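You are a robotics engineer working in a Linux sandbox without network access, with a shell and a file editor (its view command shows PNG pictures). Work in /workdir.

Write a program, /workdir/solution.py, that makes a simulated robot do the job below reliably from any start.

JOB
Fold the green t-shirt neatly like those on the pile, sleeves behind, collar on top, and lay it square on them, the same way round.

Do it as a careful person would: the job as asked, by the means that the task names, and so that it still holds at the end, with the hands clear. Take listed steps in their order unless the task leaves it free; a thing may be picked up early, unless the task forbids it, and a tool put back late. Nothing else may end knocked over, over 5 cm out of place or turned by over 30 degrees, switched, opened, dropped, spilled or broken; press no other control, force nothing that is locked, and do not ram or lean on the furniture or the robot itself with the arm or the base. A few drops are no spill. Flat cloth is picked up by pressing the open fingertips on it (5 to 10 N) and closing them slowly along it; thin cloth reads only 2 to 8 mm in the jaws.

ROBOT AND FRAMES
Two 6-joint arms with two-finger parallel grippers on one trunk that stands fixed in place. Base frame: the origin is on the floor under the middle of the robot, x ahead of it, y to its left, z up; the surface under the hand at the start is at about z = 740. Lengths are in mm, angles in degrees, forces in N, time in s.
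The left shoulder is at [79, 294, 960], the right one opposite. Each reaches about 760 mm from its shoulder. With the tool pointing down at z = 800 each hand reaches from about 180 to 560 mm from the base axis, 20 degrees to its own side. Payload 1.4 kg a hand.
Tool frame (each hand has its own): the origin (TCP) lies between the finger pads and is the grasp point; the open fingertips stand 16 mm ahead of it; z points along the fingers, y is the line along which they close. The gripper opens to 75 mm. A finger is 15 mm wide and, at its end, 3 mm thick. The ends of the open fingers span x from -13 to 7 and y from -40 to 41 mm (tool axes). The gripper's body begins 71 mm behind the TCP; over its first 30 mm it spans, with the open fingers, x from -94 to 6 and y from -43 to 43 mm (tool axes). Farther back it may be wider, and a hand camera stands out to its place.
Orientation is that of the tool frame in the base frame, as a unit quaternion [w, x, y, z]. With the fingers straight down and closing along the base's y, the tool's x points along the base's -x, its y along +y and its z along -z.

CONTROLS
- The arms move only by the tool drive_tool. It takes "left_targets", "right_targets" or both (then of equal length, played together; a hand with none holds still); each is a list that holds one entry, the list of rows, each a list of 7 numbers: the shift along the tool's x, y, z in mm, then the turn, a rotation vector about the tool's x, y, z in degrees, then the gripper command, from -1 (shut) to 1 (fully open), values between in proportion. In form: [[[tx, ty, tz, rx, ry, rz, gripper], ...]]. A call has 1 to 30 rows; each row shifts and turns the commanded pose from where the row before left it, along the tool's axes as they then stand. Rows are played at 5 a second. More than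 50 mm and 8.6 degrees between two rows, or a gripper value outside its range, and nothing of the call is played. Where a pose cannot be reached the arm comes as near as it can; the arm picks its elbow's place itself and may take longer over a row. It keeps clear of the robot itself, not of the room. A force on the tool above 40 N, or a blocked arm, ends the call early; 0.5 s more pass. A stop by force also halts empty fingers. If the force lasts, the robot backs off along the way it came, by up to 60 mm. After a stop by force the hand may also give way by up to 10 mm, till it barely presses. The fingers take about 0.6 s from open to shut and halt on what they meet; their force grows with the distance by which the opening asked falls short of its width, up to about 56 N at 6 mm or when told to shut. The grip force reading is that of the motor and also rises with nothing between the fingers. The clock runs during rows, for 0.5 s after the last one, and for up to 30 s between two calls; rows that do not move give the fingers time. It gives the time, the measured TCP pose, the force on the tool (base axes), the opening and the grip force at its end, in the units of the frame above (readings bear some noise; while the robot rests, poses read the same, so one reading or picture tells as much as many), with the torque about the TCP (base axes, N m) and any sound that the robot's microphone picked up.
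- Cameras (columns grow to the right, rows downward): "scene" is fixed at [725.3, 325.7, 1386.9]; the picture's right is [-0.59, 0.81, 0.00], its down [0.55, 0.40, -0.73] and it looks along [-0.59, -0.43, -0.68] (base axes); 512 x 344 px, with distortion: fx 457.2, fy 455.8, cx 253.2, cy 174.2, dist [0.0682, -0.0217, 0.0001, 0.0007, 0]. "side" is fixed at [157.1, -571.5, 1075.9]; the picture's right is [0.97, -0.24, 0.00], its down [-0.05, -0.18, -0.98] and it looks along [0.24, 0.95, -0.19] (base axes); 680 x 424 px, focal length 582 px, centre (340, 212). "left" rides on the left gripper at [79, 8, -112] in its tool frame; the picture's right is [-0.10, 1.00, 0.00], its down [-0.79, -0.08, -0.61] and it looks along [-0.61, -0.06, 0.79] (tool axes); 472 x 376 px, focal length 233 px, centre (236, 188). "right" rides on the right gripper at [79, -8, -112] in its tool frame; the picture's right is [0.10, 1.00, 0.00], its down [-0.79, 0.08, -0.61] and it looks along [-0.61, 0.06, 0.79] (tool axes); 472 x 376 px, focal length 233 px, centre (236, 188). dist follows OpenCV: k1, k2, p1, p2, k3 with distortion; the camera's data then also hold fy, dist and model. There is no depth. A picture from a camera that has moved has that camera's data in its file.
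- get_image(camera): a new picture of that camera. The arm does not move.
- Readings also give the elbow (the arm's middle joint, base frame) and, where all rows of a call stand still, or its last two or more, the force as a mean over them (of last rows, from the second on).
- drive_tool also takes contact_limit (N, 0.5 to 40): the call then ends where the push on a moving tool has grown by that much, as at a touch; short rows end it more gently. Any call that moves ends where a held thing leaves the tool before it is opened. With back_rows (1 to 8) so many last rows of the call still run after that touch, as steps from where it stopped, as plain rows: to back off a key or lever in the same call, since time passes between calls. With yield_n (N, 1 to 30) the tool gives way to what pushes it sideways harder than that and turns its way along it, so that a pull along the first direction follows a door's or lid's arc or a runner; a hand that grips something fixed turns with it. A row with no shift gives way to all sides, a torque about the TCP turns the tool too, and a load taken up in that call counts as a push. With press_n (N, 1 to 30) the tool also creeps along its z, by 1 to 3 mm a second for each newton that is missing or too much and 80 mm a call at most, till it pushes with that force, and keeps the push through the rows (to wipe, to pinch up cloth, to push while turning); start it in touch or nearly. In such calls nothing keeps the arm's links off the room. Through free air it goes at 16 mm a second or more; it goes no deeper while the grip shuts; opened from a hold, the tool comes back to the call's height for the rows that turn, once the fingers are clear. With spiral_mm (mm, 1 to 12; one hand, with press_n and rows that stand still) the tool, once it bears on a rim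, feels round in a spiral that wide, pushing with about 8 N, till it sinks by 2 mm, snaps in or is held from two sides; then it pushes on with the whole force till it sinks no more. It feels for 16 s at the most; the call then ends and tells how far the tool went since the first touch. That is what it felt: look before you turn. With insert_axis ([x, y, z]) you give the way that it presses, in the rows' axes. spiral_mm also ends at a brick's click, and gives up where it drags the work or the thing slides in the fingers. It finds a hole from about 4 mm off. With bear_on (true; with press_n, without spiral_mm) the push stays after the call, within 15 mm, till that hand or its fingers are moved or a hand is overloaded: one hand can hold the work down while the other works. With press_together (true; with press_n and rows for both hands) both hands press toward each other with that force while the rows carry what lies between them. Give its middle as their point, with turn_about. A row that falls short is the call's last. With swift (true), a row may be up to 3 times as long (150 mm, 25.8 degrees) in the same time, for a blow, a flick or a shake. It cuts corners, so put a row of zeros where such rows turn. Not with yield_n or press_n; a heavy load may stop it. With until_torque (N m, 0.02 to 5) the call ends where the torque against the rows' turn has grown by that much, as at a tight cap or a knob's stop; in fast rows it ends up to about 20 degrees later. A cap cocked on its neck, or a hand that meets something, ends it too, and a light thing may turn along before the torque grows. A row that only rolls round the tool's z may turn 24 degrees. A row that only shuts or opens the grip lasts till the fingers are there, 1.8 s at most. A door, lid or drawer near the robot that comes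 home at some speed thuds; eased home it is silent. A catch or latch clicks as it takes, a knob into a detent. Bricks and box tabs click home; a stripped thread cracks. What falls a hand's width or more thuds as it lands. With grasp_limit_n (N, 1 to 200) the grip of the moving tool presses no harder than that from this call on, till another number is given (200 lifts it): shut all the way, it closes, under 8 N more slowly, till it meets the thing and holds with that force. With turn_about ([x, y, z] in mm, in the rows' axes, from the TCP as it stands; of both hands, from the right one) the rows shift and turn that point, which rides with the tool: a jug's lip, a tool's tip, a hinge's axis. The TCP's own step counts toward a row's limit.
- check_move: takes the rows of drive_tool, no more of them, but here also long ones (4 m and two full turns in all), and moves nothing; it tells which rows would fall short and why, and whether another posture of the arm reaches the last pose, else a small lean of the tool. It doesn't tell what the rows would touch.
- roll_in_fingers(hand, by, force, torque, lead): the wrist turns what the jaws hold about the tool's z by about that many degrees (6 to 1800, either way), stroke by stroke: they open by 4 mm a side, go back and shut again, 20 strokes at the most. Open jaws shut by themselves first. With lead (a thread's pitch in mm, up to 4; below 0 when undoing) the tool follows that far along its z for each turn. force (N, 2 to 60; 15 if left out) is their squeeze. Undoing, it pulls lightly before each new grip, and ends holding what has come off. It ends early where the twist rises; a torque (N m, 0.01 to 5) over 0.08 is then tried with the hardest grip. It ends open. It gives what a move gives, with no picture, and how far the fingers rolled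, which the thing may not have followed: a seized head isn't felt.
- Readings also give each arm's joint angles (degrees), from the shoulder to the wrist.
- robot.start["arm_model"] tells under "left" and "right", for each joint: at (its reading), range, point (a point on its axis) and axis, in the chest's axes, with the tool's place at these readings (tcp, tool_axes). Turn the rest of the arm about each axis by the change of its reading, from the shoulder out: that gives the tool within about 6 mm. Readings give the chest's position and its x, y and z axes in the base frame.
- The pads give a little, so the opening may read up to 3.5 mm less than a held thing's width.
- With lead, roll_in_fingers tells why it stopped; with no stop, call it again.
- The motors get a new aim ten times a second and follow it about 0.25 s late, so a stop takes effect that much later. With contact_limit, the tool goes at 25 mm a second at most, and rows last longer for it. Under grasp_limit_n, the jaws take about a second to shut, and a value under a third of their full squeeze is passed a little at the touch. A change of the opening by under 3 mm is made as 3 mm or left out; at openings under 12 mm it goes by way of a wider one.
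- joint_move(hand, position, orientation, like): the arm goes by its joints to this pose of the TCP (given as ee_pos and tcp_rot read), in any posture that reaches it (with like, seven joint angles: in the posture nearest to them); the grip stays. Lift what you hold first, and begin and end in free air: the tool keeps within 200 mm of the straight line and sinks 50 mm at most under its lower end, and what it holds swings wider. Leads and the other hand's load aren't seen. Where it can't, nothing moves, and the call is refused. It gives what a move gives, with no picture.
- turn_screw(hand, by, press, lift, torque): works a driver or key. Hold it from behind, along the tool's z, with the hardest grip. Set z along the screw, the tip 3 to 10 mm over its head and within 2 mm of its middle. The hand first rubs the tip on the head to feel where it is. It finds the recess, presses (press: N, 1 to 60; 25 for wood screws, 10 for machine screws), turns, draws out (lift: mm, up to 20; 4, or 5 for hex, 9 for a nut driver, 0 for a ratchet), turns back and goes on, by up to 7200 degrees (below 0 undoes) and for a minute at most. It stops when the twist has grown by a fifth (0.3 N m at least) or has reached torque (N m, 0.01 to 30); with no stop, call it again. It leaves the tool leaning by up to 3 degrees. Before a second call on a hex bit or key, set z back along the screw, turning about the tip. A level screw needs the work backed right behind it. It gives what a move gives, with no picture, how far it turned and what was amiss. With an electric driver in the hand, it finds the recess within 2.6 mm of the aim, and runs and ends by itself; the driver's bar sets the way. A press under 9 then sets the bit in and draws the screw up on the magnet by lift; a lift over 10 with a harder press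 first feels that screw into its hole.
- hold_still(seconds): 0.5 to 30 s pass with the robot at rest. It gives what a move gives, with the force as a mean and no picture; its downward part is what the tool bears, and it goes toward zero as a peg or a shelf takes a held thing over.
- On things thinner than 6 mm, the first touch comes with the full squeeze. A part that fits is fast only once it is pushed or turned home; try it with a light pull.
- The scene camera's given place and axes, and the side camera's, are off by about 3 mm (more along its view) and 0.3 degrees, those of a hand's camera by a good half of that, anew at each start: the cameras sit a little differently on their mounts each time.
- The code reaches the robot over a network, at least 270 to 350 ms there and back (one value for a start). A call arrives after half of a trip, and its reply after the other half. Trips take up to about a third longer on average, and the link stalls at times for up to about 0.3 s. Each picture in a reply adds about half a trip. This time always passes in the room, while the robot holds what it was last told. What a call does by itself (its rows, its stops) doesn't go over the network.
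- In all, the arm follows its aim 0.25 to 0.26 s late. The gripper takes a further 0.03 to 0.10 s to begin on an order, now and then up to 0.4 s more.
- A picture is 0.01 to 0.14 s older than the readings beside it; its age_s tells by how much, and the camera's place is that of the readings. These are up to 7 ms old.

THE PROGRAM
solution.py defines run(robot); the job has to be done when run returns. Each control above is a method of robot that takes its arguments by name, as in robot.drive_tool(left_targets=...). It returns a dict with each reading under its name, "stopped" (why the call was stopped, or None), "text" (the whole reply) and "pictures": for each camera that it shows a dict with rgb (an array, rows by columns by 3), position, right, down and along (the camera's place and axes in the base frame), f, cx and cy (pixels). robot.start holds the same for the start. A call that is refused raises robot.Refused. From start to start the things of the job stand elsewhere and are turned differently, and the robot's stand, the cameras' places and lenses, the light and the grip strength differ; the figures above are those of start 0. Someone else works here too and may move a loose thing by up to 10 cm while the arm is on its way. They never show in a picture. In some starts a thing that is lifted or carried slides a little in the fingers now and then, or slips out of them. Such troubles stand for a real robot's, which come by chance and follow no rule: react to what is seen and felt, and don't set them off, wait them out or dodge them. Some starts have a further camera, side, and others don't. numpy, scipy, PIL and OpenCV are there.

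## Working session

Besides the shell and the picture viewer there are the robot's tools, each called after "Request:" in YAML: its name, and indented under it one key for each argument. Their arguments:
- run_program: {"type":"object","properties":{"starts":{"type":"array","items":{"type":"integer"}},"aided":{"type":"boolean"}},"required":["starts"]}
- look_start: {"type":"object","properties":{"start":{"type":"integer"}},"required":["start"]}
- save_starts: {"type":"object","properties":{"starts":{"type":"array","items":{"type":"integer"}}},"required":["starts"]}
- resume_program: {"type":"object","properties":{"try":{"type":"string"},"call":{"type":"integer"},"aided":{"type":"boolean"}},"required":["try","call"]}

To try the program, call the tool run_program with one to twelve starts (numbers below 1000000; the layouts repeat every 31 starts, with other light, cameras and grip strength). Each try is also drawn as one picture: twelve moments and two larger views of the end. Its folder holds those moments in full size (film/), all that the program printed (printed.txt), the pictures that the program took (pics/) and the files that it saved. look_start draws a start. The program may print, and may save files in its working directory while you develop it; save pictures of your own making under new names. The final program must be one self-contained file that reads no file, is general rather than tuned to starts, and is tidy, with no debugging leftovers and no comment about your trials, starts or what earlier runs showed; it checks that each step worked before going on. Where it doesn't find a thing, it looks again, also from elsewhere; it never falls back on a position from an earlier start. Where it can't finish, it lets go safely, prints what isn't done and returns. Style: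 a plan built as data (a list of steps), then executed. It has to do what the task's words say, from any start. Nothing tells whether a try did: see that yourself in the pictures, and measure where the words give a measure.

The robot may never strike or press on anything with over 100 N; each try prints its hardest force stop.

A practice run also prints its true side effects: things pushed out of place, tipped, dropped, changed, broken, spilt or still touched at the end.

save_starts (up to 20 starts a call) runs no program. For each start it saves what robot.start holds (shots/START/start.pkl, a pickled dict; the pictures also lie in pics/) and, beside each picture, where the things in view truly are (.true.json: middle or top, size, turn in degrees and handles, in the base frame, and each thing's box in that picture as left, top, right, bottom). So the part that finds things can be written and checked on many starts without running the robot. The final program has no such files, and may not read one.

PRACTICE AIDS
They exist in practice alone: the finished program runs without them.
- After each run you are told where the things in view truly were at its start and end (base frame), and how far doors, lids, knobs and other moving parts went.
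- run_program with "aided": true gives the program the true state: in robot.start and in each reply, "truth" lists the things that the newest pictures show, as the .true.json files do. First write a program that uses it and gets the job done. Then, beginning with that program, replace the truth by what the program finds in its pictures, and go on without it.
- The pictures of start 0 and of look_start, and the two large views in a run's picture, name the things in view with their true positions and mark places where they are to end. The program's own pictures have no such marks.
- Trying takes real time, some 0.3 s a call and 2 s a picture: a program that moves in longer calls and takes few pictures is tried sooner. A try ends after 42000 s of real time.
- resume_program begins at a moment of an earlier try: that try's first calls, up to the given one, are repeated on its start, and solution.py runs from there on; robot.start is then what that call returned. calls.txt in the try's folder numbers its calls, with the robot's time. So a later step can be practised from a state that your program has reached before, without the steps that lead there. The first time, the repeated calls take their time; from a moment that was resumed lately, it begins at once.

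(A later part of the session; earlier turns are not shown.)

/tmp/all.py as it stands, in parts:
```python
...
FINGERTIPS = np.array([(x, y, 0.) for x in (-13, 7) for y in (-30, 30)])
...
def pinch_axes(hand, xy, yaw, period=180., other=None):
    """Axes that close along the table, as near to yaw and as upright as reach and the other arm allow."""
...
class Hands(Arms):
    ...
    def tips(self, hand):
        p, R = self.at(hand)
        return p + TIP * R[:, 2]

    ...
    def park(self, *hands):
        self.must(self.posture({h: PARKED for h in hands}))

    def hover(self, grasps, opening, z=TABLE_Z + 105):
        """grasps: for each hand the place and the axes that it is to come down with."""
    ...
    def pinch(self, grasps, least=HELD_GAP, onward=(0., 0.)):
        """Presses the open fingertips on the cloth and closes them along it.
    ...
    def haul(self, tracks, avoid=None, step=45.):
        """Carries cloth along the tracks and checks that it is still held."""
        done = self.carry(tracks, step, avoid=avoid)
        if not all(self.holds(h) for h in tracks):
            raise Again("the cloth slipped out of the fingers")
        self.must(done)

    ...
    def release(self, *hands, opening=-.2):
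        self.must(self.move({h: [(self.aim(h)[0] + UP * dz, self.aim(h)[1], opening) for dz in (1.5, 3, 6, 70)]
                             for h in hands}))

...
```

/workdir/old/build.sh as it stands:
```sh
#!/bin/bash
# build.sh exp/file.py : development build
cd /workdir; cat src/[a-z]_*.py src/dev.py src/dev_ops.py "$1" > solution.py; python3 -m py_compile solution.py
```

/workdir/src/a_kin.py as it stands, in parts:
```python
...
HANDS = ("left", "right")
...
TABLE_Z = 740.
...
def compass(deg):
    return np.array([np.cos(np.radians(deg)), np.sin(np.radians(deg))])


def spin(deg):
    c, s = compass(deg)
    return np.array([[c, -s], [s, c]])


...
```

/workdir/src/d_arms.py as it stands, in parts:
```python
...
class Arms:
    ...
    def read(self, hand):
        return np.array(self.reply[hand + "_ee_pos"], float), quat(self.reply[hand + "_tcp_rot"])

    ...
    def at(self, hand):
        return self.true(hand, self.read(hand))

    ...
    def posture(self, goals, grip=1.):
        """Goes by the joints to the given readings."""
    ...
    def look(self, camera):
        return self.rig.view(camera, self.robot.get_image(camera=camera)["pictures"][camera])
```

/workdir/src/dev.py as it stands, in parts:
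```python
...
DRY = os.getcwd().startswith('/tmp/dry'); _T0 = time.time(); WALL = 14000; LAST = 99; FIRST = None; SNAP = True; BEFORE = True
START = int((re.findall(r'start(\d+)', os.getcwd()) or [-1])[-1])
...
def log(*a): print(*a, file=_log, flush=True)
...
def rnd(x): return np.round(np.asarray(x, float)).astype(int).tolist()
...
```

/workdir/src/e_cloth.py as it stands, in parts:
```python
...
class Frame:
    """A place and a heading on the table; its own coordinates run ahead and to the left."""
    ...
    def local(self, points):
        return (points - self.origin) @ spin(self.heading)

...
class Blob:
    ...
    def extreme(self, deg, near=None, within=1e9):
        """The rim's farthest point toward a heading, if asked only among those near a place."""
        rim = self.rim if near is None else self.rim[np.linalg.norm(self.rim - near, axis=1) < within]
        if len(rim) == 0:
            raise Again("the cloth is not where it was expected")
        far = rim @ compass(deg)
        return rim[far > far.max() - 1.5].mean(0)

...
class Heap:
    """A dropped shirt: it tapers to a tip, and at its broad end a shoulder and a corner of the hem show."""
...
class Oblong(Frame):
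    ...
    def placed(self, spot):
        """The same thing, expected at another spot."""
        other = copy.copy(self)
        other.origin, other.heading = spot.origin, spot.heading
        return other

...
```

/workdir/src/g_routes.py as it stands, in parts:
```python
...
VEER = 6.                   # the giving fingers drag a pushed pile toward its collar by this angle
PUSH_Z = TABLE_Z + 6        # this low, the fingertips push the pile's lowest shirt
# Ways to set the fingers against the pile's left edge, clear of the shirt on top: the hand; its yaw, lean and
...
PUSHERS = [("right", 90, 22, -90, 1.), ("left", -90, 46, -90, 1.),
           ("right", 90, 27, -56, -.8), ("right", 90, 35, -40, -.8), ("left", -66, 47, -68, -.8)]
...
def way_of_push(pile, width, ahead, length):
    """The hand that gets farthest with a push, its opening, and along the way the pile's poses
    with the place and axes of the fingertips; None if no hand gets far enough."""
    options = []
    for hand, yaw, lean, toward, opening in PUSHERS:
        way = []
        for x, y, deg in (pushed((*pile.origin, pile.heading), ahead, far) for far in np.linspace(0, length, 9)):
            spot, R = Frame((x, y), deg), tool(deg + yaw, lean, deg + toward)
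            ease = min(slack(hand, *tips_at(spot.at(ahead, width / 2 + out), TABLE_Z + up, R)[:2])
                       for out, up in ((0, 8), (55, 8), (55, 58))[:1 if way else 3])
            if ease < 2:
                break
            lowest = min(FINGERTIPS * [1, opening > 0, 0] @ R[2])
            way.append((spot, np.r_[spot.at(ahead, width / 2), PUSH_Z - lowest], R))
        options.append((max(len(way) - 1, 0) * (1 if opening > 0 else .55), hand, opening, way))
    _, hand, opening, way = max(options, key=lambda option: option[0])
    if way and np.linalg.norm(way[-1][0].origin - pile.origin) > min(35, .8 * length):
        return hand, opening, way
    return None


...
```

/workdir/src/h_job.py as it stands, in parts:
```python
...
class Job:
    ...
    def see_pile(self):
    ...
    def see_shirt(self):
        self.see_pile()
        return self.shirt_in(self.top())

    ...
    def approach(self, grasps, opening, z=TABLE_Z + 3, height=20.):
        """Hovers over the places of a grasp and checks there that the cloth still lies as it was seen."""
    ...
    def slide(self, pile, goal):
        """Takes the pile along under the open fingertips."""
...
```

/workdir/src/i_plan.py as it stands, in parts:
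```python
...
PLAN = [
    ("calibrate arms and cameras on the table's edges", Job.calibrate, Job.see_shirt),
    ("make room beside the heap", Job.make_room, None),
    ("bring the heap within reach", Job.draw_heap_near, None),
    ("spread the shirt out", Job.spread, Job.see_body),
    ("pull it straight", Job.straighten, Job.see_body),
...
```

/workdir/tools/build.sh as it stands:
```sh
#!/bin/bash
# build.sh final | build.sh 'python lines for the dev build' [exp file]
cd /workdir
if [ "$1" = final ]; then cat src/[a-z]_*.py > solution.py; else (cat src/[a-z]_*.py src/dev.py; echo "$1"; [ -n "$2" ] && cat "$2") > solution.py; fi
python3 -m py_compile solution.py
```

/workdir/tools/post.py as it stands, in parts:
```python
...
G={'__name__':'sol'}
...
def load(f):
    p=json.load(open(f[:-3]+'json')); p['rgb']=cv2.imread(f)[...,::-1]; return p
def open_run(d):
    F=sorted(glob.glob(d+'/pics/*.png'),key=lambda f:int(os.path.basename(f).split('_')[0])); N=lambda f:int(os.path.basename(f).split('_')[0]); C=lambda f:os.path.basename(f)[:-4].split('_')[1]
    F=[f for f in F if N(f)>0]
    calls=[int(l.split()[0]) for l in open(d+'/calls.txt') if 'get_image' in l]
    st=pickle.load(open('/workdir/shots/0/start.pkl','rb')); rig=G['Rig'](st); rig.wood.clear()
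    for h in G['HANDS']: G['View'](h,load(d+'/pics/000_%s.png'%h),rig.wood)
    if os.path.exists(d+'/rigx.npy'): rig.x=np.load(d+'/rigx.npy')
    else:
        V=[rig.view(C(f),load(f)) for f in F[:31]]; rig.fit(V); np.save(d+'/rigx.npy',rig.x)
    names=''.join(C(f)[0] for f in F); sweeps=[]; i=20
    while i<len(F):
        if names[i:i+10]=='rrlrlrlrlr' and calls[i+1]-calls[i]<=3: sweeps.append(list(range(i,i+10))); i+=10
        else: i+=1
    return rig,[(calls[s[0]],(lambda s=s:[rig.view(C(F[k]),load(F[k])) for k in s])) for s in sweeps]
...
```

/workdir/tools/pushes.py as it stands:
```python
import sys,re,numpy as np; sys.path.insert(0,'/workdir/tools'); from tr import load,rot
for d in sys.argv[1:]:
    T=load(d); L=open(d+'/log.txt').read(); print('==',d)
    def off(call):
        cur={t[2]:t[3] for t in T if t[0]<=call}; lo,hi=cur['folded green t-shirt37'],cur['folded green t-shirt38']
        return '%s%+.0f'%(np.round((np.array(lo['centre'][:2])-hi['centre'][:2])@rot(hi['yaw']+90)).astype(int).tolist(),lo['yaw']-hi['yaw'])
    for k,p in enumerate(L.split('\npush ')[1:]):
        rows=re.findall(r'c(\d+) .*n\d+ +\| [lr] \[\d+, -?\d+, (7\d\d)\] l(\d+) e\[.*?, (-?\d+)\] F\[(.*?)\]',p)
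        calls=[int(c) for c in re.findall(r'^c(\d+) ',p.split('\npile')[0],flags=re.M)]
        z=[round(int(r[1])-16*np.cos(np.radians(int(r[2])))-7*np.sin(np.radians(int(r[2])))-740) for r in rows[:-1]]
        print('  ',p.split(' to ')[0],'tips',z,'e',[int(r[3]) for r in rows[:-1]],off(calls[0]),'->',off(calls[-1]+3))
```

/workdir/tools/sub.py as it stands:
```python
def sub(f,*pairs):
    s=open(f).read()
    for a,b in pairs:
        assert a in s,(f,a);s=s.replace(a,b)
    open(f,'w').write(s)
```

View /workdir/v/a.png

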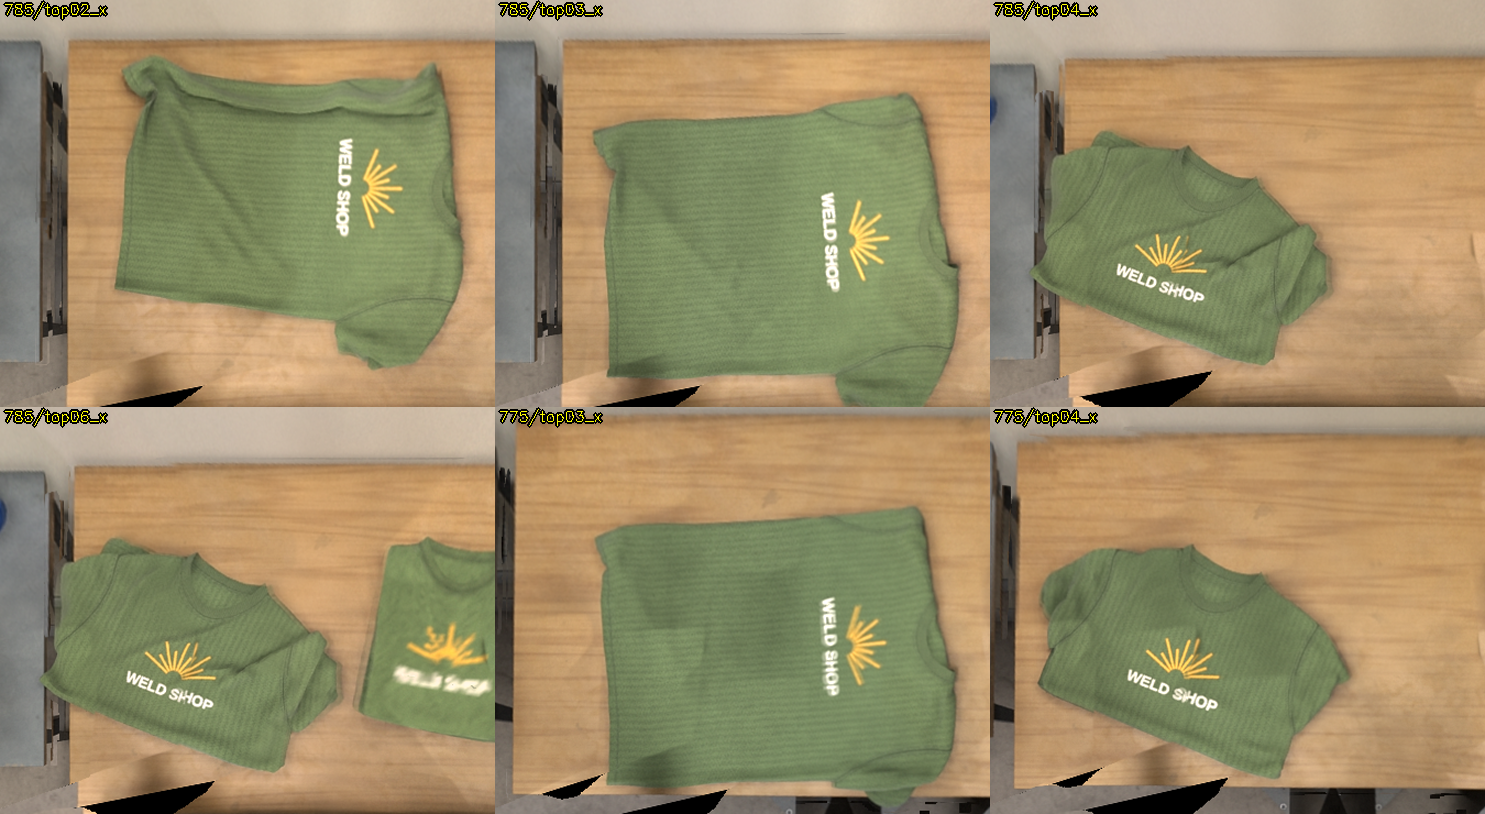

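```bash
cd /workdir && python3 - <<'E'
import sys; sys.path.insert(0,'tools')
from sub import sub
sub('tools/post.py',("st=pickle.load(open('/workdir/shots/0/start.pkl','rb'))","k=d.rstrip('/').split('start')[-1]; st=pickle.load(open('/workdir/shots/%s/start.pkl'%(k if os.path.exists('/workdir/shots/'+k) else 0),'rb'))"))
E
cat > tools/plans.py <<'E'
import sys,re; sys.path.insert(0,'/workdir/tools'); from post import G,np
for d in sys.argv[1:]:
    L=re.findall(r'(\w+) pile \[(\d+), (-?\d+)\] (\S+) L(\d+) W(\d+)',open(d+'/post.txt').read()); F=lambda m:G['Frame']((int(m[1]),int(m[2])),float(m[3]))
    home=F(L[0]); home.width=int(L[0][5]); S=[m for m in L if m[0]=='stack']; print(d)
    for a,b in zip(S,S[1:]):
        r=G['plan_push'](F(a),home)
        if r: w=r[2]; print('  ',r[0],r[1],'lean %.0f'%np.degrees(np.arccos(-w[0][2][2,2])),'e %.0f'%w[0][0].local(w[0][1][:2])[0],'reach %.0f'%G['reach'](r[0],w[0][1]),'from',a[1:4],'to',w[-1][0].origin.round(),round(w[-1][0].heading),'got',b[1:4],'W',a[5],b[5])
E
python3 tools/plans.py runs/052*; python3 tools/pushes.py runs/051* | cut -c1-170; python3 -c "
import pickle,sys;sys.path.insert(0,'tools');from post import G,np
np.set_printoptions(precision=2,suppress=True,linewidth=200)
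for k in (0,785,777): r=G['Rig'](pickle.load(open('shots/%d/start.pkl'%k,'rb'))); print(r.mount['right'][0],r.mount['right'][1][:,2])
print(np.load('runs/052_start785/rigx.npy'))"
```

```text
runs/052_start775
   left 1.0 lean 46 e 10 reach 572 from ('478', '-211', '-2') to [ 481. -281.] -5 got ('475', '-313', '-15') W 276 279
   left 1.0 lean 46 e -80 reach 592 from ('475', '-313', '-15') to [ 476. -377.] 5 got ('492', '-375', '6') W 279 285
   right 1.0 lean 22 e 20 reach 442 from ('492', '-375', '6') to [ 503. -438.] 1 got ('507', '-430', '7') W 285 284
runs/052_start776
   left -0.8 lean 47 e 10 reach 546 from ('443', '-186', '-10') to [ 425. -335.] -16 got ('414', '-317', '-30') W 279 281
   left 1.0 lean 46 e -90 reach 569 from ('414', '-317', '-30') to [ 402. -403.] 2 got ('417', '-405', '2') W 281 290
   right 1.0 lean 22 e 20 reach 374 from ('417', '-405', '2') to [ 423. -475.] -4 got ('425', '-472', '-2') W 290 285
runs/052_start777
   left 1.0 lean 46 e -30 reach 524 from ('434', '-215', '-10') to [ 435. -291.] -1 got ('433', '-216', '-10') W 286 286
   left 1.0 lean 46 e -30 reach 524 from ('433', '-216', '-10') to [ 434. -292.] -1 got ('441', '-294', '-3') W 286 290
   right -0.8 lean 27 e 20 reach 433 from ('441', '-294', '-3') to [ 441. -364.] -9 got ('429', '-371', '-11') W 290 288
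runs/052_start778
   left -0.8 lean 47 e 20 reach 540 from ('438', '-169', '-10') to [ 416. -303.] -21 got ('416', '-284', '-31') W 279 285
   left 1.0 lean 46 e -100 reach 537 from ('416', '-284', '-31') to [ 404. -362.] 1 got ('418', '-360', '2') W 285 281
   right 1.0 lean 22 e -20 reach 342 from ('418', '-360', '2') to [ 431. -429.] 8 got ('424', '-436', '11') W 281 279
runs/052_start779
   left -0.8 lean 47 e 10 reach 553 from ('446', '-193', '-10') to [ 429. -332.] -16 got ('422', '-312', '-31') W 277 280
   left 1.0 lean 46 e -120 reach 544 from ('422', '-312', '-31') to [ 415. -394.] 9 got ('433', '-398', '9') W 280 288
   right 1.0 lean 22 e 20 reach 374 from ('433', '-398', '9') to [ 448. -466.] 3 got ('453', '-467', '6') W 288 285
runs/052_start780
   left 1.0 lean 46 e -10 reach 548 from ('464', '-203', '-7') to [ 467. -323.] -2 got ('464', '-203', '-7') W 285 285
   left 1.0 lean 46 e -10 reach 548 from ('464', '-203', '-7') to [ 467. -323.] -2 got ('488', '-319', '2') W 285 288
   right -0.8 lean 35 e 100 reach 538 from ('488', '-319', '2') to [ 488. -359.] -14 got ('486', '-346', '-13') W 288 289
   right -0.8 lean 35 e 10 reach 475 from ('486', '-346', '-13') to [ 476. -415.] -16 got ('466', '-424', '-13') W 289 293
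   right 1.0 lean 22 e -30 reach 409 from ('466', '-424', '-13') to [ 464. -440.] -11 got ('459', '-445', '-6') W 293 294
runs/052_start781
   left 1.0 lean 46 e 0 reach 544 from ('456', '-186', '-9') to [ 450. -298.] -9 got ('459', '-300', '-8') W 276 277
   right -0.8 lean 27 e 20 reach 458 from ('459', '-300', '-8') to [ 443. -427.] -18 got ('445', '-402', '-26') W 277 285
   right -0.8 lean 27 e -70 reach 386 from ('445', '-402', '-26') to [ 433. -477.] -5 got ('434', '-468', '-14') W 285 282
   right 1.0 lean 22 e -30 reach 379 from ('434', '-468', '-14') to [ 429. -538.] -6 got ('438', '-531', '-2') W 282 287
   right 1.0 lean 22 e 30 reach 423 from ('438', '-531', '-2') to [ 439. -555.] -5 got ('438', '-554', '-2') W 287 289
runs/052_start783
   left 1.0 lean 46 e 0 reach 534 from ('446', '-174', '-11') to [ 435. -305.] -11 got ('444', '-298', '-11') W 290 288
   right -0.8 lean 27 e -10 reach 424 from ('444', '-298', '-11') to [ 439. -402.] -7 got ('421', '-405', '-13') W 288 290
   right 1.0 lean 22 e -120 reach 280 from ('421', '-405', '-13') to [ 427. -460.] 14 got ('427', '-465', '16') W 290 291
   right 1.0 lean 22 e -20 reach 312 from ('427', '-465', '16') to [ 446. -509.] 20 got ('443', '-516', '22') W 291 291
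runs/052_start784
   left 1.0 lean 46 e 10 reach 555 from ('464', '-185', '-7') to [ 461. -262.] -10 got ('467', '-260', '-12') W 286 285
   left -0.8 lean 47 e -0 reach 609 from ('467', '-260', '-12') to [ 458. -348.] -12 got ('461', '-311', '-18') W 285 286
   left 1.0 lean 46 e -60 reach 602 from ('461', '-311', '-18') to [ 457. -387.] 0 got ('473', '-386', '0') W 286 288
   right 1.0 lean 22 e -40 reach 377 from ('473', '-386', '0') to [ 481. -433.] 8 got ('483', '-427', '8') W 288 291
runs/052_start785
   left 1.0 lean 46 e -20 reach 547 from ('471', '-199', '-9') to [ 478. -347.] 3 got ('491', '-346', '4') W 284 289
   right -0.8 lean 27 e 60 reach 491 from ('491', '-346', '4') to [ 492. -422.] -14 got ('491', '-377', '-6') W 289 316
   right -0.8 lean 27 e 10 reach 459 from ('491', '-377', '-6') to [ 489. -447.] -9 got ('486', '-459', '-11') W 316 318
   right 1.0 lean 22 e -20 reach 433 from ('486', '-459', '-11') to [ 484. -491.] -8 got ('482', '-497', '-11') W 318 314
runs/052_start786
   left 1.0 lean 46 e -20 reach 576 from ('441', '-251', '-17') to [ 428. -363.] -8 got ('446', '-366', '-6') W 289 296
   right 1.0 lean 22 e -0 reach 407 from ('446', '-366', '-6') to [ 446. -510.] -6 got ('449', '-507', '-4') W 296 302
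   right 1.0 lean 22 e -0 reach 405 from ('449', '-507', '-4') to [ 451. -577.] -4 got ('455', '-585', '-1') W 302 307
   right 1.0 lean 22 e -0 reach 423 from ('455', '-585', '-1') to [ 457. -609.] -1 got ('462', '-611', '2') W 307 309
runs/052_start787
   left 1.0 lean 46 e -20 reach 576 from ('493', '-204', '-13') to [ 488. -312.] -4 got ('501', '-298', '-3') W 285 286
   right -0.8 lean 35 e 40 reach 507 from ('501', '-298', '-3') to [ 497. -370.] -15 got ('493', '-362', '-14') W 286 285
   right -0.8 lean 35 e 20 reach 490 from ('493', '-362', '-14') to [ 483. -417.] -18 got ('475', '-423', '-17') W 285 289
== runs/051_start751
   left 1.0 e 0 tips [19, 15, 11, 14, 17, 18] e [8, 4, 6, 15, 21, 22] [5, 1]-2 -> [4, 1]-2
   right -0.8 e 10 tips [15, 2, 11, 14, 15, 15, 4] e [3, -10, -5, 2, 9, 16, 7] [4, 1]-2 -> [-2, 11]-2
   right 1.0 e -120 tips [19, 8, 6, 11, 16, 17, 17] e [6, -5, -8, -6, 1, 9, 16] [-2, 11]-2 -> [3, 7]-2
   right 1.0 e -10 tips [18, 8, 11, 12, 13, 13, 13] e [4, -5, -3, 0, 5, 9, 13] [3, 7]-2 -> [4, 12]-2
== runs/051_start757
   left 1.0 e -10 tips [18, 15, 9, 12, 14, 14, 15] e [6, 4, 4, 10, 17, 18, 19] [4, -3]-3 -> [3, 9]-2
   right -0.8 e 40 tips [19, 6, 8, 11, 16, 17, 17] e [6, -7, -7, -4, 4, 12, 19] [3, 9]-2 -> [2, 4]-2
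   right 1.0 e -70 tips [16, 5, 13, 16, 16, 16, 16] e [3, -9, -4, 3, 11, 18, 17] [2, 4]-2 -> [2, 13]-2
== runs/051_start758
   left 1.0 e 20 tips [19, 13, 9, 11, 13, 15] e [8, 2, 5, 10, 17, 19] [4, -1]-2 -> [2, 6]-3
   right -0.8 e 20 tips [17, 3, 8, 9, 6, 8, 8] e [5, -9, -8, -6, -7, -6, -5] [2, 6]-3 -> [-3, 11]-2
   right -0.8 e -30 tips [17, 7, 8, 9, 8, 9, 8] e [4, -6, -6, -6, -6, -6, -6] [-3, 11]-2 -> [2, 4]-2
== runs/051_start763
   left -0.8 e 50 tips [19, 14, 8, 11, 12, 13, 14] e [8, 3, 4, 9, 16, 17, 18] [3, 6]-2 -> [-8, 15]+0
   left 1.0 e -60 tips [20, 17, 14, 14, 15, 16, 15] e [9, 6, 9, 17, 19, 19, 19] [-8, 15]+0 -> [-1, 10]+0
   right 1.0 e -40 tips [17, 8, 7, 9, 9, 9, 8] e [4, -6, -7, -7, -7, -7, -8] [-1, 10]+0 -> [0, 5]+0
== runs/051_start765
   left 1.0 e -20 tips [17, 14, 11, 14, 14, 15, 17] e [6, 3, 6, 14, 18, 19, 20] [3, 5]-2 -> [4, 6]-2
   right 1.0 e 20 tips [22, 9, 10, 11, 12, 13, 13] e [8, -5, -4, -1, 3, 7, 11] [4, 6]-2 -> [4, 3]-3
   right 1.0 e 20 tips [19, 6, 13, 12, 13, 14, 14] e [6, -7, -3, 0, 4, 9, 14] [4, 3]-3 -> [4, 2]-3
== runs/051_start769
   left 1.0 e 0 tips [19, 15, 11, 14, 15, 17, 19] e [8, 4, 7, 14, 19, 21, 22] [4, -1]-3 -> [4, -1]-2
   right -0.8 e 30 tips [22, 9, 9, 7, 9, 9, 7] e [9, -4, -4, -5, -4, -4, -5] [4, -1]-2 -> [-3, 12]-2
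   right 1.0 e -100 tips [16, 7, 10, 14, 16, 16, 16] e [2, -6, -5, 0, 7, 14, 18] [-3, 12]-2 -> [3, 10]-2
== runs/051_start770
   left -0.8 e -10 tips [21, 14, 10, 15] e [10, 3, 6, 15] [1, 8]-3 -> [0, 12]-3
   right -0.8 e -20 tips [20, 8, 8, 8, 8, 8, 13] e [7, -5, -5, -5, -6, -6, -1] [0, 12]-3 -> [4, -2]-3
   right 1.0 e -20 tips [16, 5, 11, 15, 16, 16, 16] e [3, -9, -6, 0, 7, 14, 17] [4, -2]-3 -> [5, 7]-3
   right 1.0 e 20 tips [18, 16, 13, 12, 12, 12, 13] e [4, 2, 6, 9, 12, 13, 14] [5, 7]-3 -> [5, 5]-3
== runs/051_start773
   left 1.0 e 0 tips [20, 13, 9, 12, 14, 16, 16] e [9, 2, 5, 11, 18, 19, 20] [4, 1]-3 -> [4, -1]-2
   right -0.8 e 60 tips [18, 5, 12, 16, 17, 17, 18] e [5, -8, -5, 3, 11, 19, 20] [4, -1]-2 -> [-4, 18]+0
   right -0.8 e -30 tips [18, 8, 9, 6, 9, 12, 13] e [5, -5, -4, -7, -6, -2, 3] [-4, 18]+0 -> [3, 7]+0
[  78.32   -7.87 -112.41] [-0.61  0.06  0.79]
[  79.23   -7.58 -112.57] [-0.61  0.06  0.79]
[  79.06   -7.19 -112.04] [-0.61  0.06  0.79]
[ 132.95  829.21 -801.78  499.     -0.13    0.55   -0.11   -0.55    0.84    1.43    2.05    1.03    1.65    0.49   -0.03    0.06   -0.05    0.06   -0.09   -0.34    2.02    0.44    1.34   -0.18
    0.61    0.07    0.05   -0.03   -0.02   -0.03    0.05    0.11    0.02    0.      0.  ]
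```

```bash
cd /workdir && awk '/== return_pile/,0' runs/051_start773/log.txt | grep -E "^push|\| [lr] \[[0-9]+, -?[0-9]+, 7" | cut -c1-110 | head -24; grep "t-shirt37" runs/051_start773/truth.txt | tail -2 | cut -c1-600; cat tools/tr.py | head -12; ls exp | tail -8; cat exp/$(ls -t exp | head -1) | head -40
```

```text
push left 1.0 e 0 to [425, -333] -9 home [425, -433] -12
c279 388s r1 n5      | l [464, -21, 776] l46 e[3, -2, 9] F[0, 0, 2] g74.9
c280 389s r1 n2      | l [453, -47, 769] l46 e[-3, 2, 2] F[-4, 2, 0] g74.9
c281 390s r8 n2      | l [453, -70, 765] l46 e[0, 4, 5] F[-8, 5, 2] g74.9
c282 392s r51 n3      | l [455, -99, 768] l46 e[4, 6, 11] F[-8, 9, 4] g74.9
c283 393s r45 n3      | l [457, -132, 770] l47 e[8, 6, 18] F[-8, 11, 5] g74.9
c284 395s r43 n3      | l [459, -163, 772] l47 e[11, 6, 19] F[-11, 14, 6] g74.9
c285 396s r34 n2      | l [458, -181, 772] l47 e[11, 4, 20] F[-7, 10, 5] g74.9
c286 398s r32 n5      | l [458, -46, 780] l45 e[2, -2, -4] F[9, -5, -3] g74.9
push right -0.8 e 60 to [434, -383] -19 home [425, -433] -12
c306 422s r1 n5      | r [520, -139, 775] l26 e[2, 1, 5] F[-1, -1, 1] g7.9
c307 424s r1 n2      | r [513, -167, 762] l26 e[-2, 0, -8] F[8, 6, -2] g7.9
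c308 425s r17 n2      | r [515, -185, 769] l26 e[3, 8, -5] F[9, 8, -2] g7.9
c309 426s r35 n2      | r [523, -201, 773] l26 e[4, 9, 3] F[0, 2, 0] g7.9
c310 427s r28 n2      | r [532, -217, 774] l26 e[7, 11, 11] F[-8, 0, 5] g7.9
c311 429s r31 n2      | r [539, -230, 774] l26 e[10, 16, 19] F[-3, 3, 5] g7.9
c312 430s r29 n2      | r [546, -249, 775] l27 e[12, 15, 20] F[-5, 2, 5] g7.9
c313 432s r12 n4      | r [513, -171, 776] l27 e[-3, -7, -11] F[-4, -3, -3] g7.9
push right -0.8 e -30 to [424, -430] -13 home [425, -433] -12
c333 456s r1 n5      | r [476, -168, 775] l26 e[2, 1, 5] F[1, 0, 2] g7.3
c334 458s r1 n2      | r [463, -194, 765] l26 e[-1, 2, -5] F[6, 5, -3] g7.3
c335 459s r16 n2      | r [460, -211, 766] l26 e[5, 9, -4] F[8, 7, -3] g6.9
c336 460s r31 n2      | r [449, -228, 763] l26 e[3, 7, -7] F[5, 6, -2] g7.3
c337 462s r17 n2      | r [441, -243, 766] l26 e[3, 7, -6] F[7, 6, -3] g7.3
(316, 'return_pile', 'folded green t-shirt37', {'name': 'folded green t-shirt', 'centre': [452.0, -352.0, 749.0], 'size': [286.0, 372.0, 20.0], 'yaw': -112.0, 'tilt': 0, 'foot_top_z': [736.0, 762.0]})
(343, 'return_pile', 'folded green t-shirt37', {'name': 'folded green t-shirt', 'centre': [442.0, -425.0, 749.0], 'size': [286.0, 372.0, 20.0], 'yaw': -101.0, 'tilt': 0, 'foot_top_z': [736.0, 762.0]})
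import sys,ast,numpy as np,glob
np.set_printoptions(linewidth=220,suppress=True)
def load(d): return [ast.literal_eval(l) for l in open(d+'/truth.txt')]
def rot(a): c,s=np.cos(np.radians(a)),np.sin(np.radians(a)); return np.array([[c,-s],[s,c]])
def rel(cur,tag):
    lo,hi,sh=cur['folded green t-shirt37'],cur['folded green t-shirt38'],cur['green t-shirt']
    h=hi['yaw']+90; L=lambda p:np.round((np.array(p)[...,:2]-hi['centre'][:2])@rot(h)).astype(int)
    c=L(sh['corners']); c=c[np.argsort(np.arctan2(c[:,1],c[:,0]))]   # back-right, front-right, front-left, back-left
    e=np.linalg.norm(c-np.roll(c,-1,0),axis=1)
    print(f"{tag:5s} hi {hi['centre'][:2]} {h:.0f} lo{L(lo['centre']).tolist()}{lo['yaw']-hi['yaw']:+.0f} | box{c.tolist()} {e[0]:.0f}x{e[1]:.0f} rot{np.degrees(np.arctan2(*(c[1]-c[0])[::-1])):.0f} top{sh['top_z']:.0f} neck{L(sh['neck']).tolist()} hem{L(sh['own_corners'][:2]).tolist()} slv{L(sh['own_corners'][2:]).tolist()}")
if __name__=='__main__':
  for d in sys.argv[1:]:
e48.py
e49.py
e5.py
e50.py
e6.py
e7.py
e8.py
e9.py

def smooth(job):
    hands, pile, job.views = job.hands, job.pile, None
    xy, R = pile.at(-70, 100), tool(pile.heading - 90, 25, heading(pile.origin - shoulder("left")[:2]) - 20)
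    hands.park("right")
    hands.hover({"left": (xy, R)}, 1., job.pile_z + 90)
    hands.must(hands.move({"left": [tips_at(xy, job.pile_z + dz, R) for dz in (30, -18)]}, 25.))
    for ahead in (-135, -20):
        job.hands.stroke("right", pile.at(ahead, -62), pile.at(ahead, -160), job.pile_z + 13, tool(pile.heading - 90))
    hands.must(hands.move({"left": [tips_at(xy, job.pile_z + dz, R) for dz in (10, 90)]}, 25.))
    job.see_pile()
PLAN[8] = ("smooth", smooth, None); LAST = 9
```

```bash
cd /workdir && python3 - <<'E'
import sys; sys.path.insert(0,'tools')
from sub import sub
sub('src/g_routes.py',
('''            lowest = min(FINGERTIPS * [1, opening > 0, 0] @ R[2])
            way.append((spot, np.r_[spot.at(ahead, width / 2), PUSH_Z - lowest], R))
''','''            way.append((spot, np.r_[spot.at(ahead, width / 2), PUSH_Z], R))
'''),
('''PUSH_Z = TABLE_Z + 6        # this low, the fingertips push the pile's lowest shirt''','''PUSH_Z = TABLE_Z + 3        # any higher, the fingertips ride up the rounded edge of the pile's lowest shirt'''))
E
cat > exp/e53.py <<'E'

SHAPE = pickle.load(open('/workdir/shapes.pkl', 'rb'))['pile']
PUSH_Z = TABLE_Z + {62: 0, 64: 3, 67: 6, 93: 3}.get(START, 3)
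def true_pile(job):
    if DRY: job.views = None; return job.see_pile(), ''
    job.hands.park(*HANDS); job.hands.posture({'right': [-20, 22, 58, 84, 66, 70]}); job.hands.look('right')
    F = []
    for k in ('37', '38'):
        t = TRUTH['folded green t-shirt' + k]; P = SHAPE @ spin(t['yaw'] + 90).T
        F.append(Frame(np.array(t['centre'][:2]) - (P.min(0) + P.max(0)) / 2 - 14 * compass(t['yaw'] + 90), t['yaw'] + 90))
    return job.pile.placed(F[0]), '%s%+.0f' % (rnd(F[1].local(F[0].origin)), F[0].heading - F[1].heading)
def make_room(job):
    hands = job.hands; heap = Heap(job.see_shirt()); xy = job.see_shirt().extreme(90) - [0, 25]
    g = {'left': (xy, pinch_axes('left', xy, 0))}
    if not DRY:
        job.approach(g, .8, height=60.); hands.pinch(g); hands.haul({'left': [(*xy, 800), (450, 330, 1100), (450, 430, 1100), (450, 380, 800)]}); hands.release('left')
    job.approach = lambda g, o, z: (hands.park('left'), hands.hover(g, o, z + 102))
    job.slide(job.pile, Frame((440, -220), -8))
def return_pile(job):
    hands = job.hands; ALL = list(PUSHERS)
    for e in (0, 60, -70):
        for k in (1, 4, 3, 2, 0):
            pile, off = true_pile(job)
            if k == 1 and e:
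                STEP[0] = 'make_room'; job.slide(pile, Frame((440, -220), -8 + e / 6)); STEP[0] = 'return_pile'; pile, off = true_pile(job)
            PUSHERS[:] = [ALL[k]]
            ee = e if abs(pile.heading + 8) < 16 or (pile.heading + 8) * e > 0 else -e
            push = way_of_push(pile, 284, ee, 65)
            if not push: log('RES', k, ee, 'none'); continue
            Z = []; mv = hands.move
            def move(*a): r = mv(*a); Z.append((round(hands.tips(push[0])[2] - 740), round(hands.read(push[0])[0][2] - hands.sent[push[0]][0][2]))); return r
            hands.move = move; hands.push(*push, job.pile_z + 90); hands.move = mv
            now, off2 = true_pile(job); w = push[2][-1][0]
            log('RES', k, 'e', ee, 'z', [z for z, _ in Z[:-2]], 'err', [z for _, z in Z[:-2]], off, '->', off2, 'miss', rnd(w.local(now.origin)), round(now.heading - w.heading), 'len', round(np.linalg.norm(w.origin - pile.origin)), 'turn', round(w.heading - pile.heading))
PLAN[1:] = [('a', make_room, None), ('b', return_pile, None)]; LAST = 3
E
tools/build.sh '' exp/e53.py && timeout 300 python3 tools/dry.py 0 2>&1 | tail -4; grep -E "RES|Trace|Error" /tmp/dry/x_start0/log.txt | cut -c1-150
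```

```text
0 sim 37 awake 0 cpu 1 []  job={k: pack(v) for k, v in job.__dict__.items() if k not in ('rig', 'hands', 'views')}), open('step%d.pkl' % k, 'wb'))
                     ^^^^^^^^^^^^^^^^^^^^^^^^^^^^^^^^^^^^^^^^^^^^^^^^^^^^^^^^^^^^^^^^^^^^^^^^^^^^^^^^^^^^^^^^^^^^^^^^^^^^^^^^^^^^^^^^^^^^^^^
AttributeError: Can't get local object 'make_room.<locals>.<lambda>'
Traceback (most recent call last):
AttributeError: Can't get local object 'make_room.<locals>.<lambda>'
```

```bash
cd /workdir && echo "def save(*a): pass" >> exp/e53.py; tools/build.sh '' exp/e53.py && timeout 300 python3 tools/dry.py 0 2>&1 | tail -4; grep -E "RES|Trace|Error" /tmp/dry/x_start0/log.txt | cut -c1-150; python3 - <<'E'
import pickle,numpy as np,re,sys,glob
sys.path.insert(0,'tools'); from tr import load,rot
S=pickle.load(open('shapes.pkl','rb'))['pile']
for d in sorted(glob.glob('runs/051*')):
    m=re.search(r'pile \[(\d+), (-?\d+)\] (\S+)',open(d+'/log.txt').read()); t=[t[3] for t in load(d) if t[2].endswith('38')][0]; P=S@rot(t['yaw']+90).T
    print(m[3],t['yaw']+90,((np.array(t['centre'][:2])-(P.min(0)+P.max(0))/2-[int(m[1]),int(m[2])])@rot(t['yaw']+90)).round())
E
```

```text
0 sim 326 awake 66 cpu 3 [] Not done: b (the pile is not in sight).
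return_pile Again the pile is not in sight; return_pile Again the pile is not in sight; return_pile Again the pile is not in sight; home [-53, 219] -4
RES 1 e 0 z [8, 8, 3, 3, 3, 3, 3] err [0, 0, 0, 0, 0, 0, 0]  ->  miss [-5, -8] -2 len 65 turn 0
RES 4 e 0 z [8, 8, 3, 3, 3, 3, 3] err [0, 0, 0, 0, 0, 0, 0]  ->  miss [-7, -10] 0 len 65 turn 0
RES 3 e 0 z [8, 8, 3, 3, 3, 3, 3] err [0, 0, 0, 0, 0, 0, 0]  ->  miss [-7, -8] -1 len 65 turn 0
RES 2 e 0 z [8, 8, 3, 3, 3, 3, 3] err [0, 0, 0, 0, 0, 0, 0]  ->  miss [-7, -8] -1 len 65 turn 0
RES 0 e 0 z [8, 8, 3, 3, 3, 3, 3] err [0, 0, 0, 0, 0, 0, 0]  ->  miss [-7, -9] 0 len 65 turn 0
RES 1 60 none
8 8.0 [10. -4.]
14 14.0 [26. -6.]
-19 -16.0 [17. -4.]
1 2.0 [ 3. -5.]
-5 -4.0 [15.  0.]
6 7.0 [12. -1.]
-0 0.0 [28. -0.]
-12 -10.0 [16. -4.]
```

```bash
cd /workdir && python3 - <<'E'
import sys; sys.path.insert(0,'tools')
from sub import sub
sub('exp/e53.py',
("""t = TRUTH['folded green t-shirt' + k]; P = SHAPE @ spin(t['yaw'] + 90).T
        F.append(Frame(np.array(t['centre'][:2]) - (P.min(0) + P.max(0)) / 2 - 14 * compass(t['yaw'] + 90), t['yaw'] + 90))""",
"""t = TRUTH['folded green t-shirt' + k]
        F.append(Frame(Frame(t['centre'][:2], t['yaw'] + 90).at(*OFF), t['yaw'] + 90))"""),
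("SHAPE = pickle.load(open('/workdir/shapes.pkl', 'rb'))['pile']","OFF = [0, 0]; SNAP = False"),
("    if not DRY:\n        job.approach(g","    if not DRY:\n        t = TRUTH['folded green t-shirt38']; OFF[:] = Frame(t['centre'][:2], t['yaw'] + 90).local(job.pile.origin)\n        job.approach(g"))
E
tools/build.sh '' exp/e53.py && timeout 300 python3 tools/dry.py 0 2>&1 | tail -2 | cut -c1-100
```

```text
0 sim 326 awake 66 cpu 3 [] Not done: b (the pile is not in sight).
return_pile Again the pile is not in sight; return_pile Again the pile is not in sight; return_pile 
```

Request:
run_program:
  starts: [62,64,67,93]
  aided: true

```text
start 62: the program ran to its end; ended at 431 s after 286 calls; force stops 5, the hardest at 40 N; side effects: tee pile was pushed out of place; picture: runs/054_start62/film.png
truly, at the start (base frame, mm): green t-shirt middle [424.0, 78.0, 761.0], its own corners (two of the hem, then the upper outer ends) [[334.0, 193.0, 741.0], [448.0, 83.0, 745.0], [302.0, 122.0, 744.0], [417.0, 260.0, 741.0]], the middle of its top edge [537.0, 116.0, 741.0], 24% lying open
truly, at the end (base frame, mm): green t-shirt middle [443.0, 314.0, 766.0], its own corners (two of the hem, then the upper outer ends) [[277.0, 265.0, 742.0], [401.0, 294.0, 745.0], [319.0, 165.0, 745.0], [443.0, 410.0, 802.0]], the middle of its top edge [416.0, 462.0, 742.0], 22% lying open; folded green t-shirt middle [455.0, -329.0, 769.0], turned -80.0 degrees; folded green t-shirt middle [460.0, -328.0, 749.0], turned -82.0 degrees
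c89 stopped in row 2 (left hand): the force on the tool passed its limit a; c165 stopped in row 2 (left hand): the force on the tool passed its limit a; c213 stopped in row 2 (left hand): the force on the tool passed its limit a; c264 stopped in row 2 (right hand): the force on the tool passed its limit ; c281 stopped in row 2 (right hand): the force on the tool passed its limit ; home [-51, 218] -26

start 64: the program ran to its end; ended at 435 s after 304 calls; force stops 1, the hardest at 40 N; side effects: tee pile was pushed out of place; picture: runs/054_start64/film.png
truly, at the start (base frame, mm): green t-shirt middle [455.0, 87.0, 761.0], its own corners (two of the hem, then the upper outer ends) [[319.0, 140.0, 741.0], [473.0, 104.0, 745.0], [328.0, 62.0, 744.0], [356.0, 239.0, 741.0]], the middle of its top edge [533.0, 177.0, 741.0], 24% lying open; folded green t-shirt middle [462.0, -370.0, 769.0], turned -96.0 degrees; folded green t-shirt middle [466.0, -371.0, 749.0], turned -99.0 degrees
truly, at the end (base frame, mm): green t-shirt middle [461.0, 341.0, 766.0], its own corners (two of the hem, then the upper outer ends) [[292.0, 268.0, 741.0], [424.0, 357.0, 745.0], [348.0, 224.0, 744.0], [424.0, 437.0, 785.0]], the middle of its top edge [465.0, 474.0, 755.0], 21% lying open; folded green t-shirt middle [480.0, -496.0, 769.0], turned -76.0 degrees; folded green t-shirt middle [482.0, -495.0, 749.0], turned -79.0 degrees
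c265 stopped in row 2 (right hand): the force on the tool passed its limit ; home [1, 150] -11

start 67: the program ran to its end; ended at 420 s after 294 calls; force stops 0; side effects: tee pile was pushed out of place; picture: runs/054_start67/film.png
truly, at the start (base frame, mm): green t-shirt middle [442.0, 91.0, 761.0], its own corners (two of the hem, then the upper outer ends) [[342.0, 197.0, 741.0], [465.0, 98.0, 745.0], [316.0, 123.0, 744.0], [418.0, 271.0, 741.0]], the middle of its top edge [550.0, 138.0, 741.0], 24% lying open
truly, at the end (base frame, mm): green t-shirt middle [449.0, 308.0, 767.0], its own corners (two of the hem, then the upper outer ends) [[286.0, 267.0, 742.0], [416.0, 293.0, 745.0], [333.0, 165.0, 745.0], [435.0, 391.0, 803.0]], the middle of its top edge [434.0, 452.0, 742.0], 21% lying open; folded green t-shirt middle [514.0, -555.0, 769.0], turned -95.0 degrees; folded green t-shirt middle [518.0, -557.0, 749.0], turned -96.0 degrees
home [-24, 223] -9

start 93: the program ran to its end; ended at 410 s after 289 calls; force stops 1, the hardest at 40 N; side effects: tee pile was pushed out of place; picture: runs/054_start93/film.png
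truly, at the start (base frame, mm): green t-shirt middle [424.0, 78.0, 761.0], its own corners (two of the hem, then the upper outer ends) [[334.0, 194.0, 741.0], [448.0, 84.0, 745.0], [302.0, 122.0, 744.0], [417.0, 260.0, 741.0]], the middle of its top edge [537.0, 116.0, 741.0], 24% lying open
truly, at the end (base frame, mm): green t-shirt middle [444.0, 321.0, 769.0], its own corners (two of the hem, then the upper outer ends) [[278.0, 282.0, 742.0], [406.0, 306.0, 746.0], [321.0, 179.0, 745.0], [434.0, 401.0, 819.0]], the middle of its top edge [449.0, 453.0, 745.0], 21% lying open; folded green t-shirt middle [455.0, -448.0, 769.0], turned -78.0 degrees; folded green t-shirt middle [457.0, -445.0, 749.0], turned -80.0 degrees
c233 stopped in row 2 (left hand): the force on the tool passed its limit a; home [-54, 218] -25
```

```bash
cd /workdir; for d in runs/053*; do echo $d; grep -E "RES|Trace|Error" $d/log.txt | cut -c5-190 | sed 's/, /,/g'; done
```

```text
runs/053*grep: runs/053*/log.txt: No such file or directory
```

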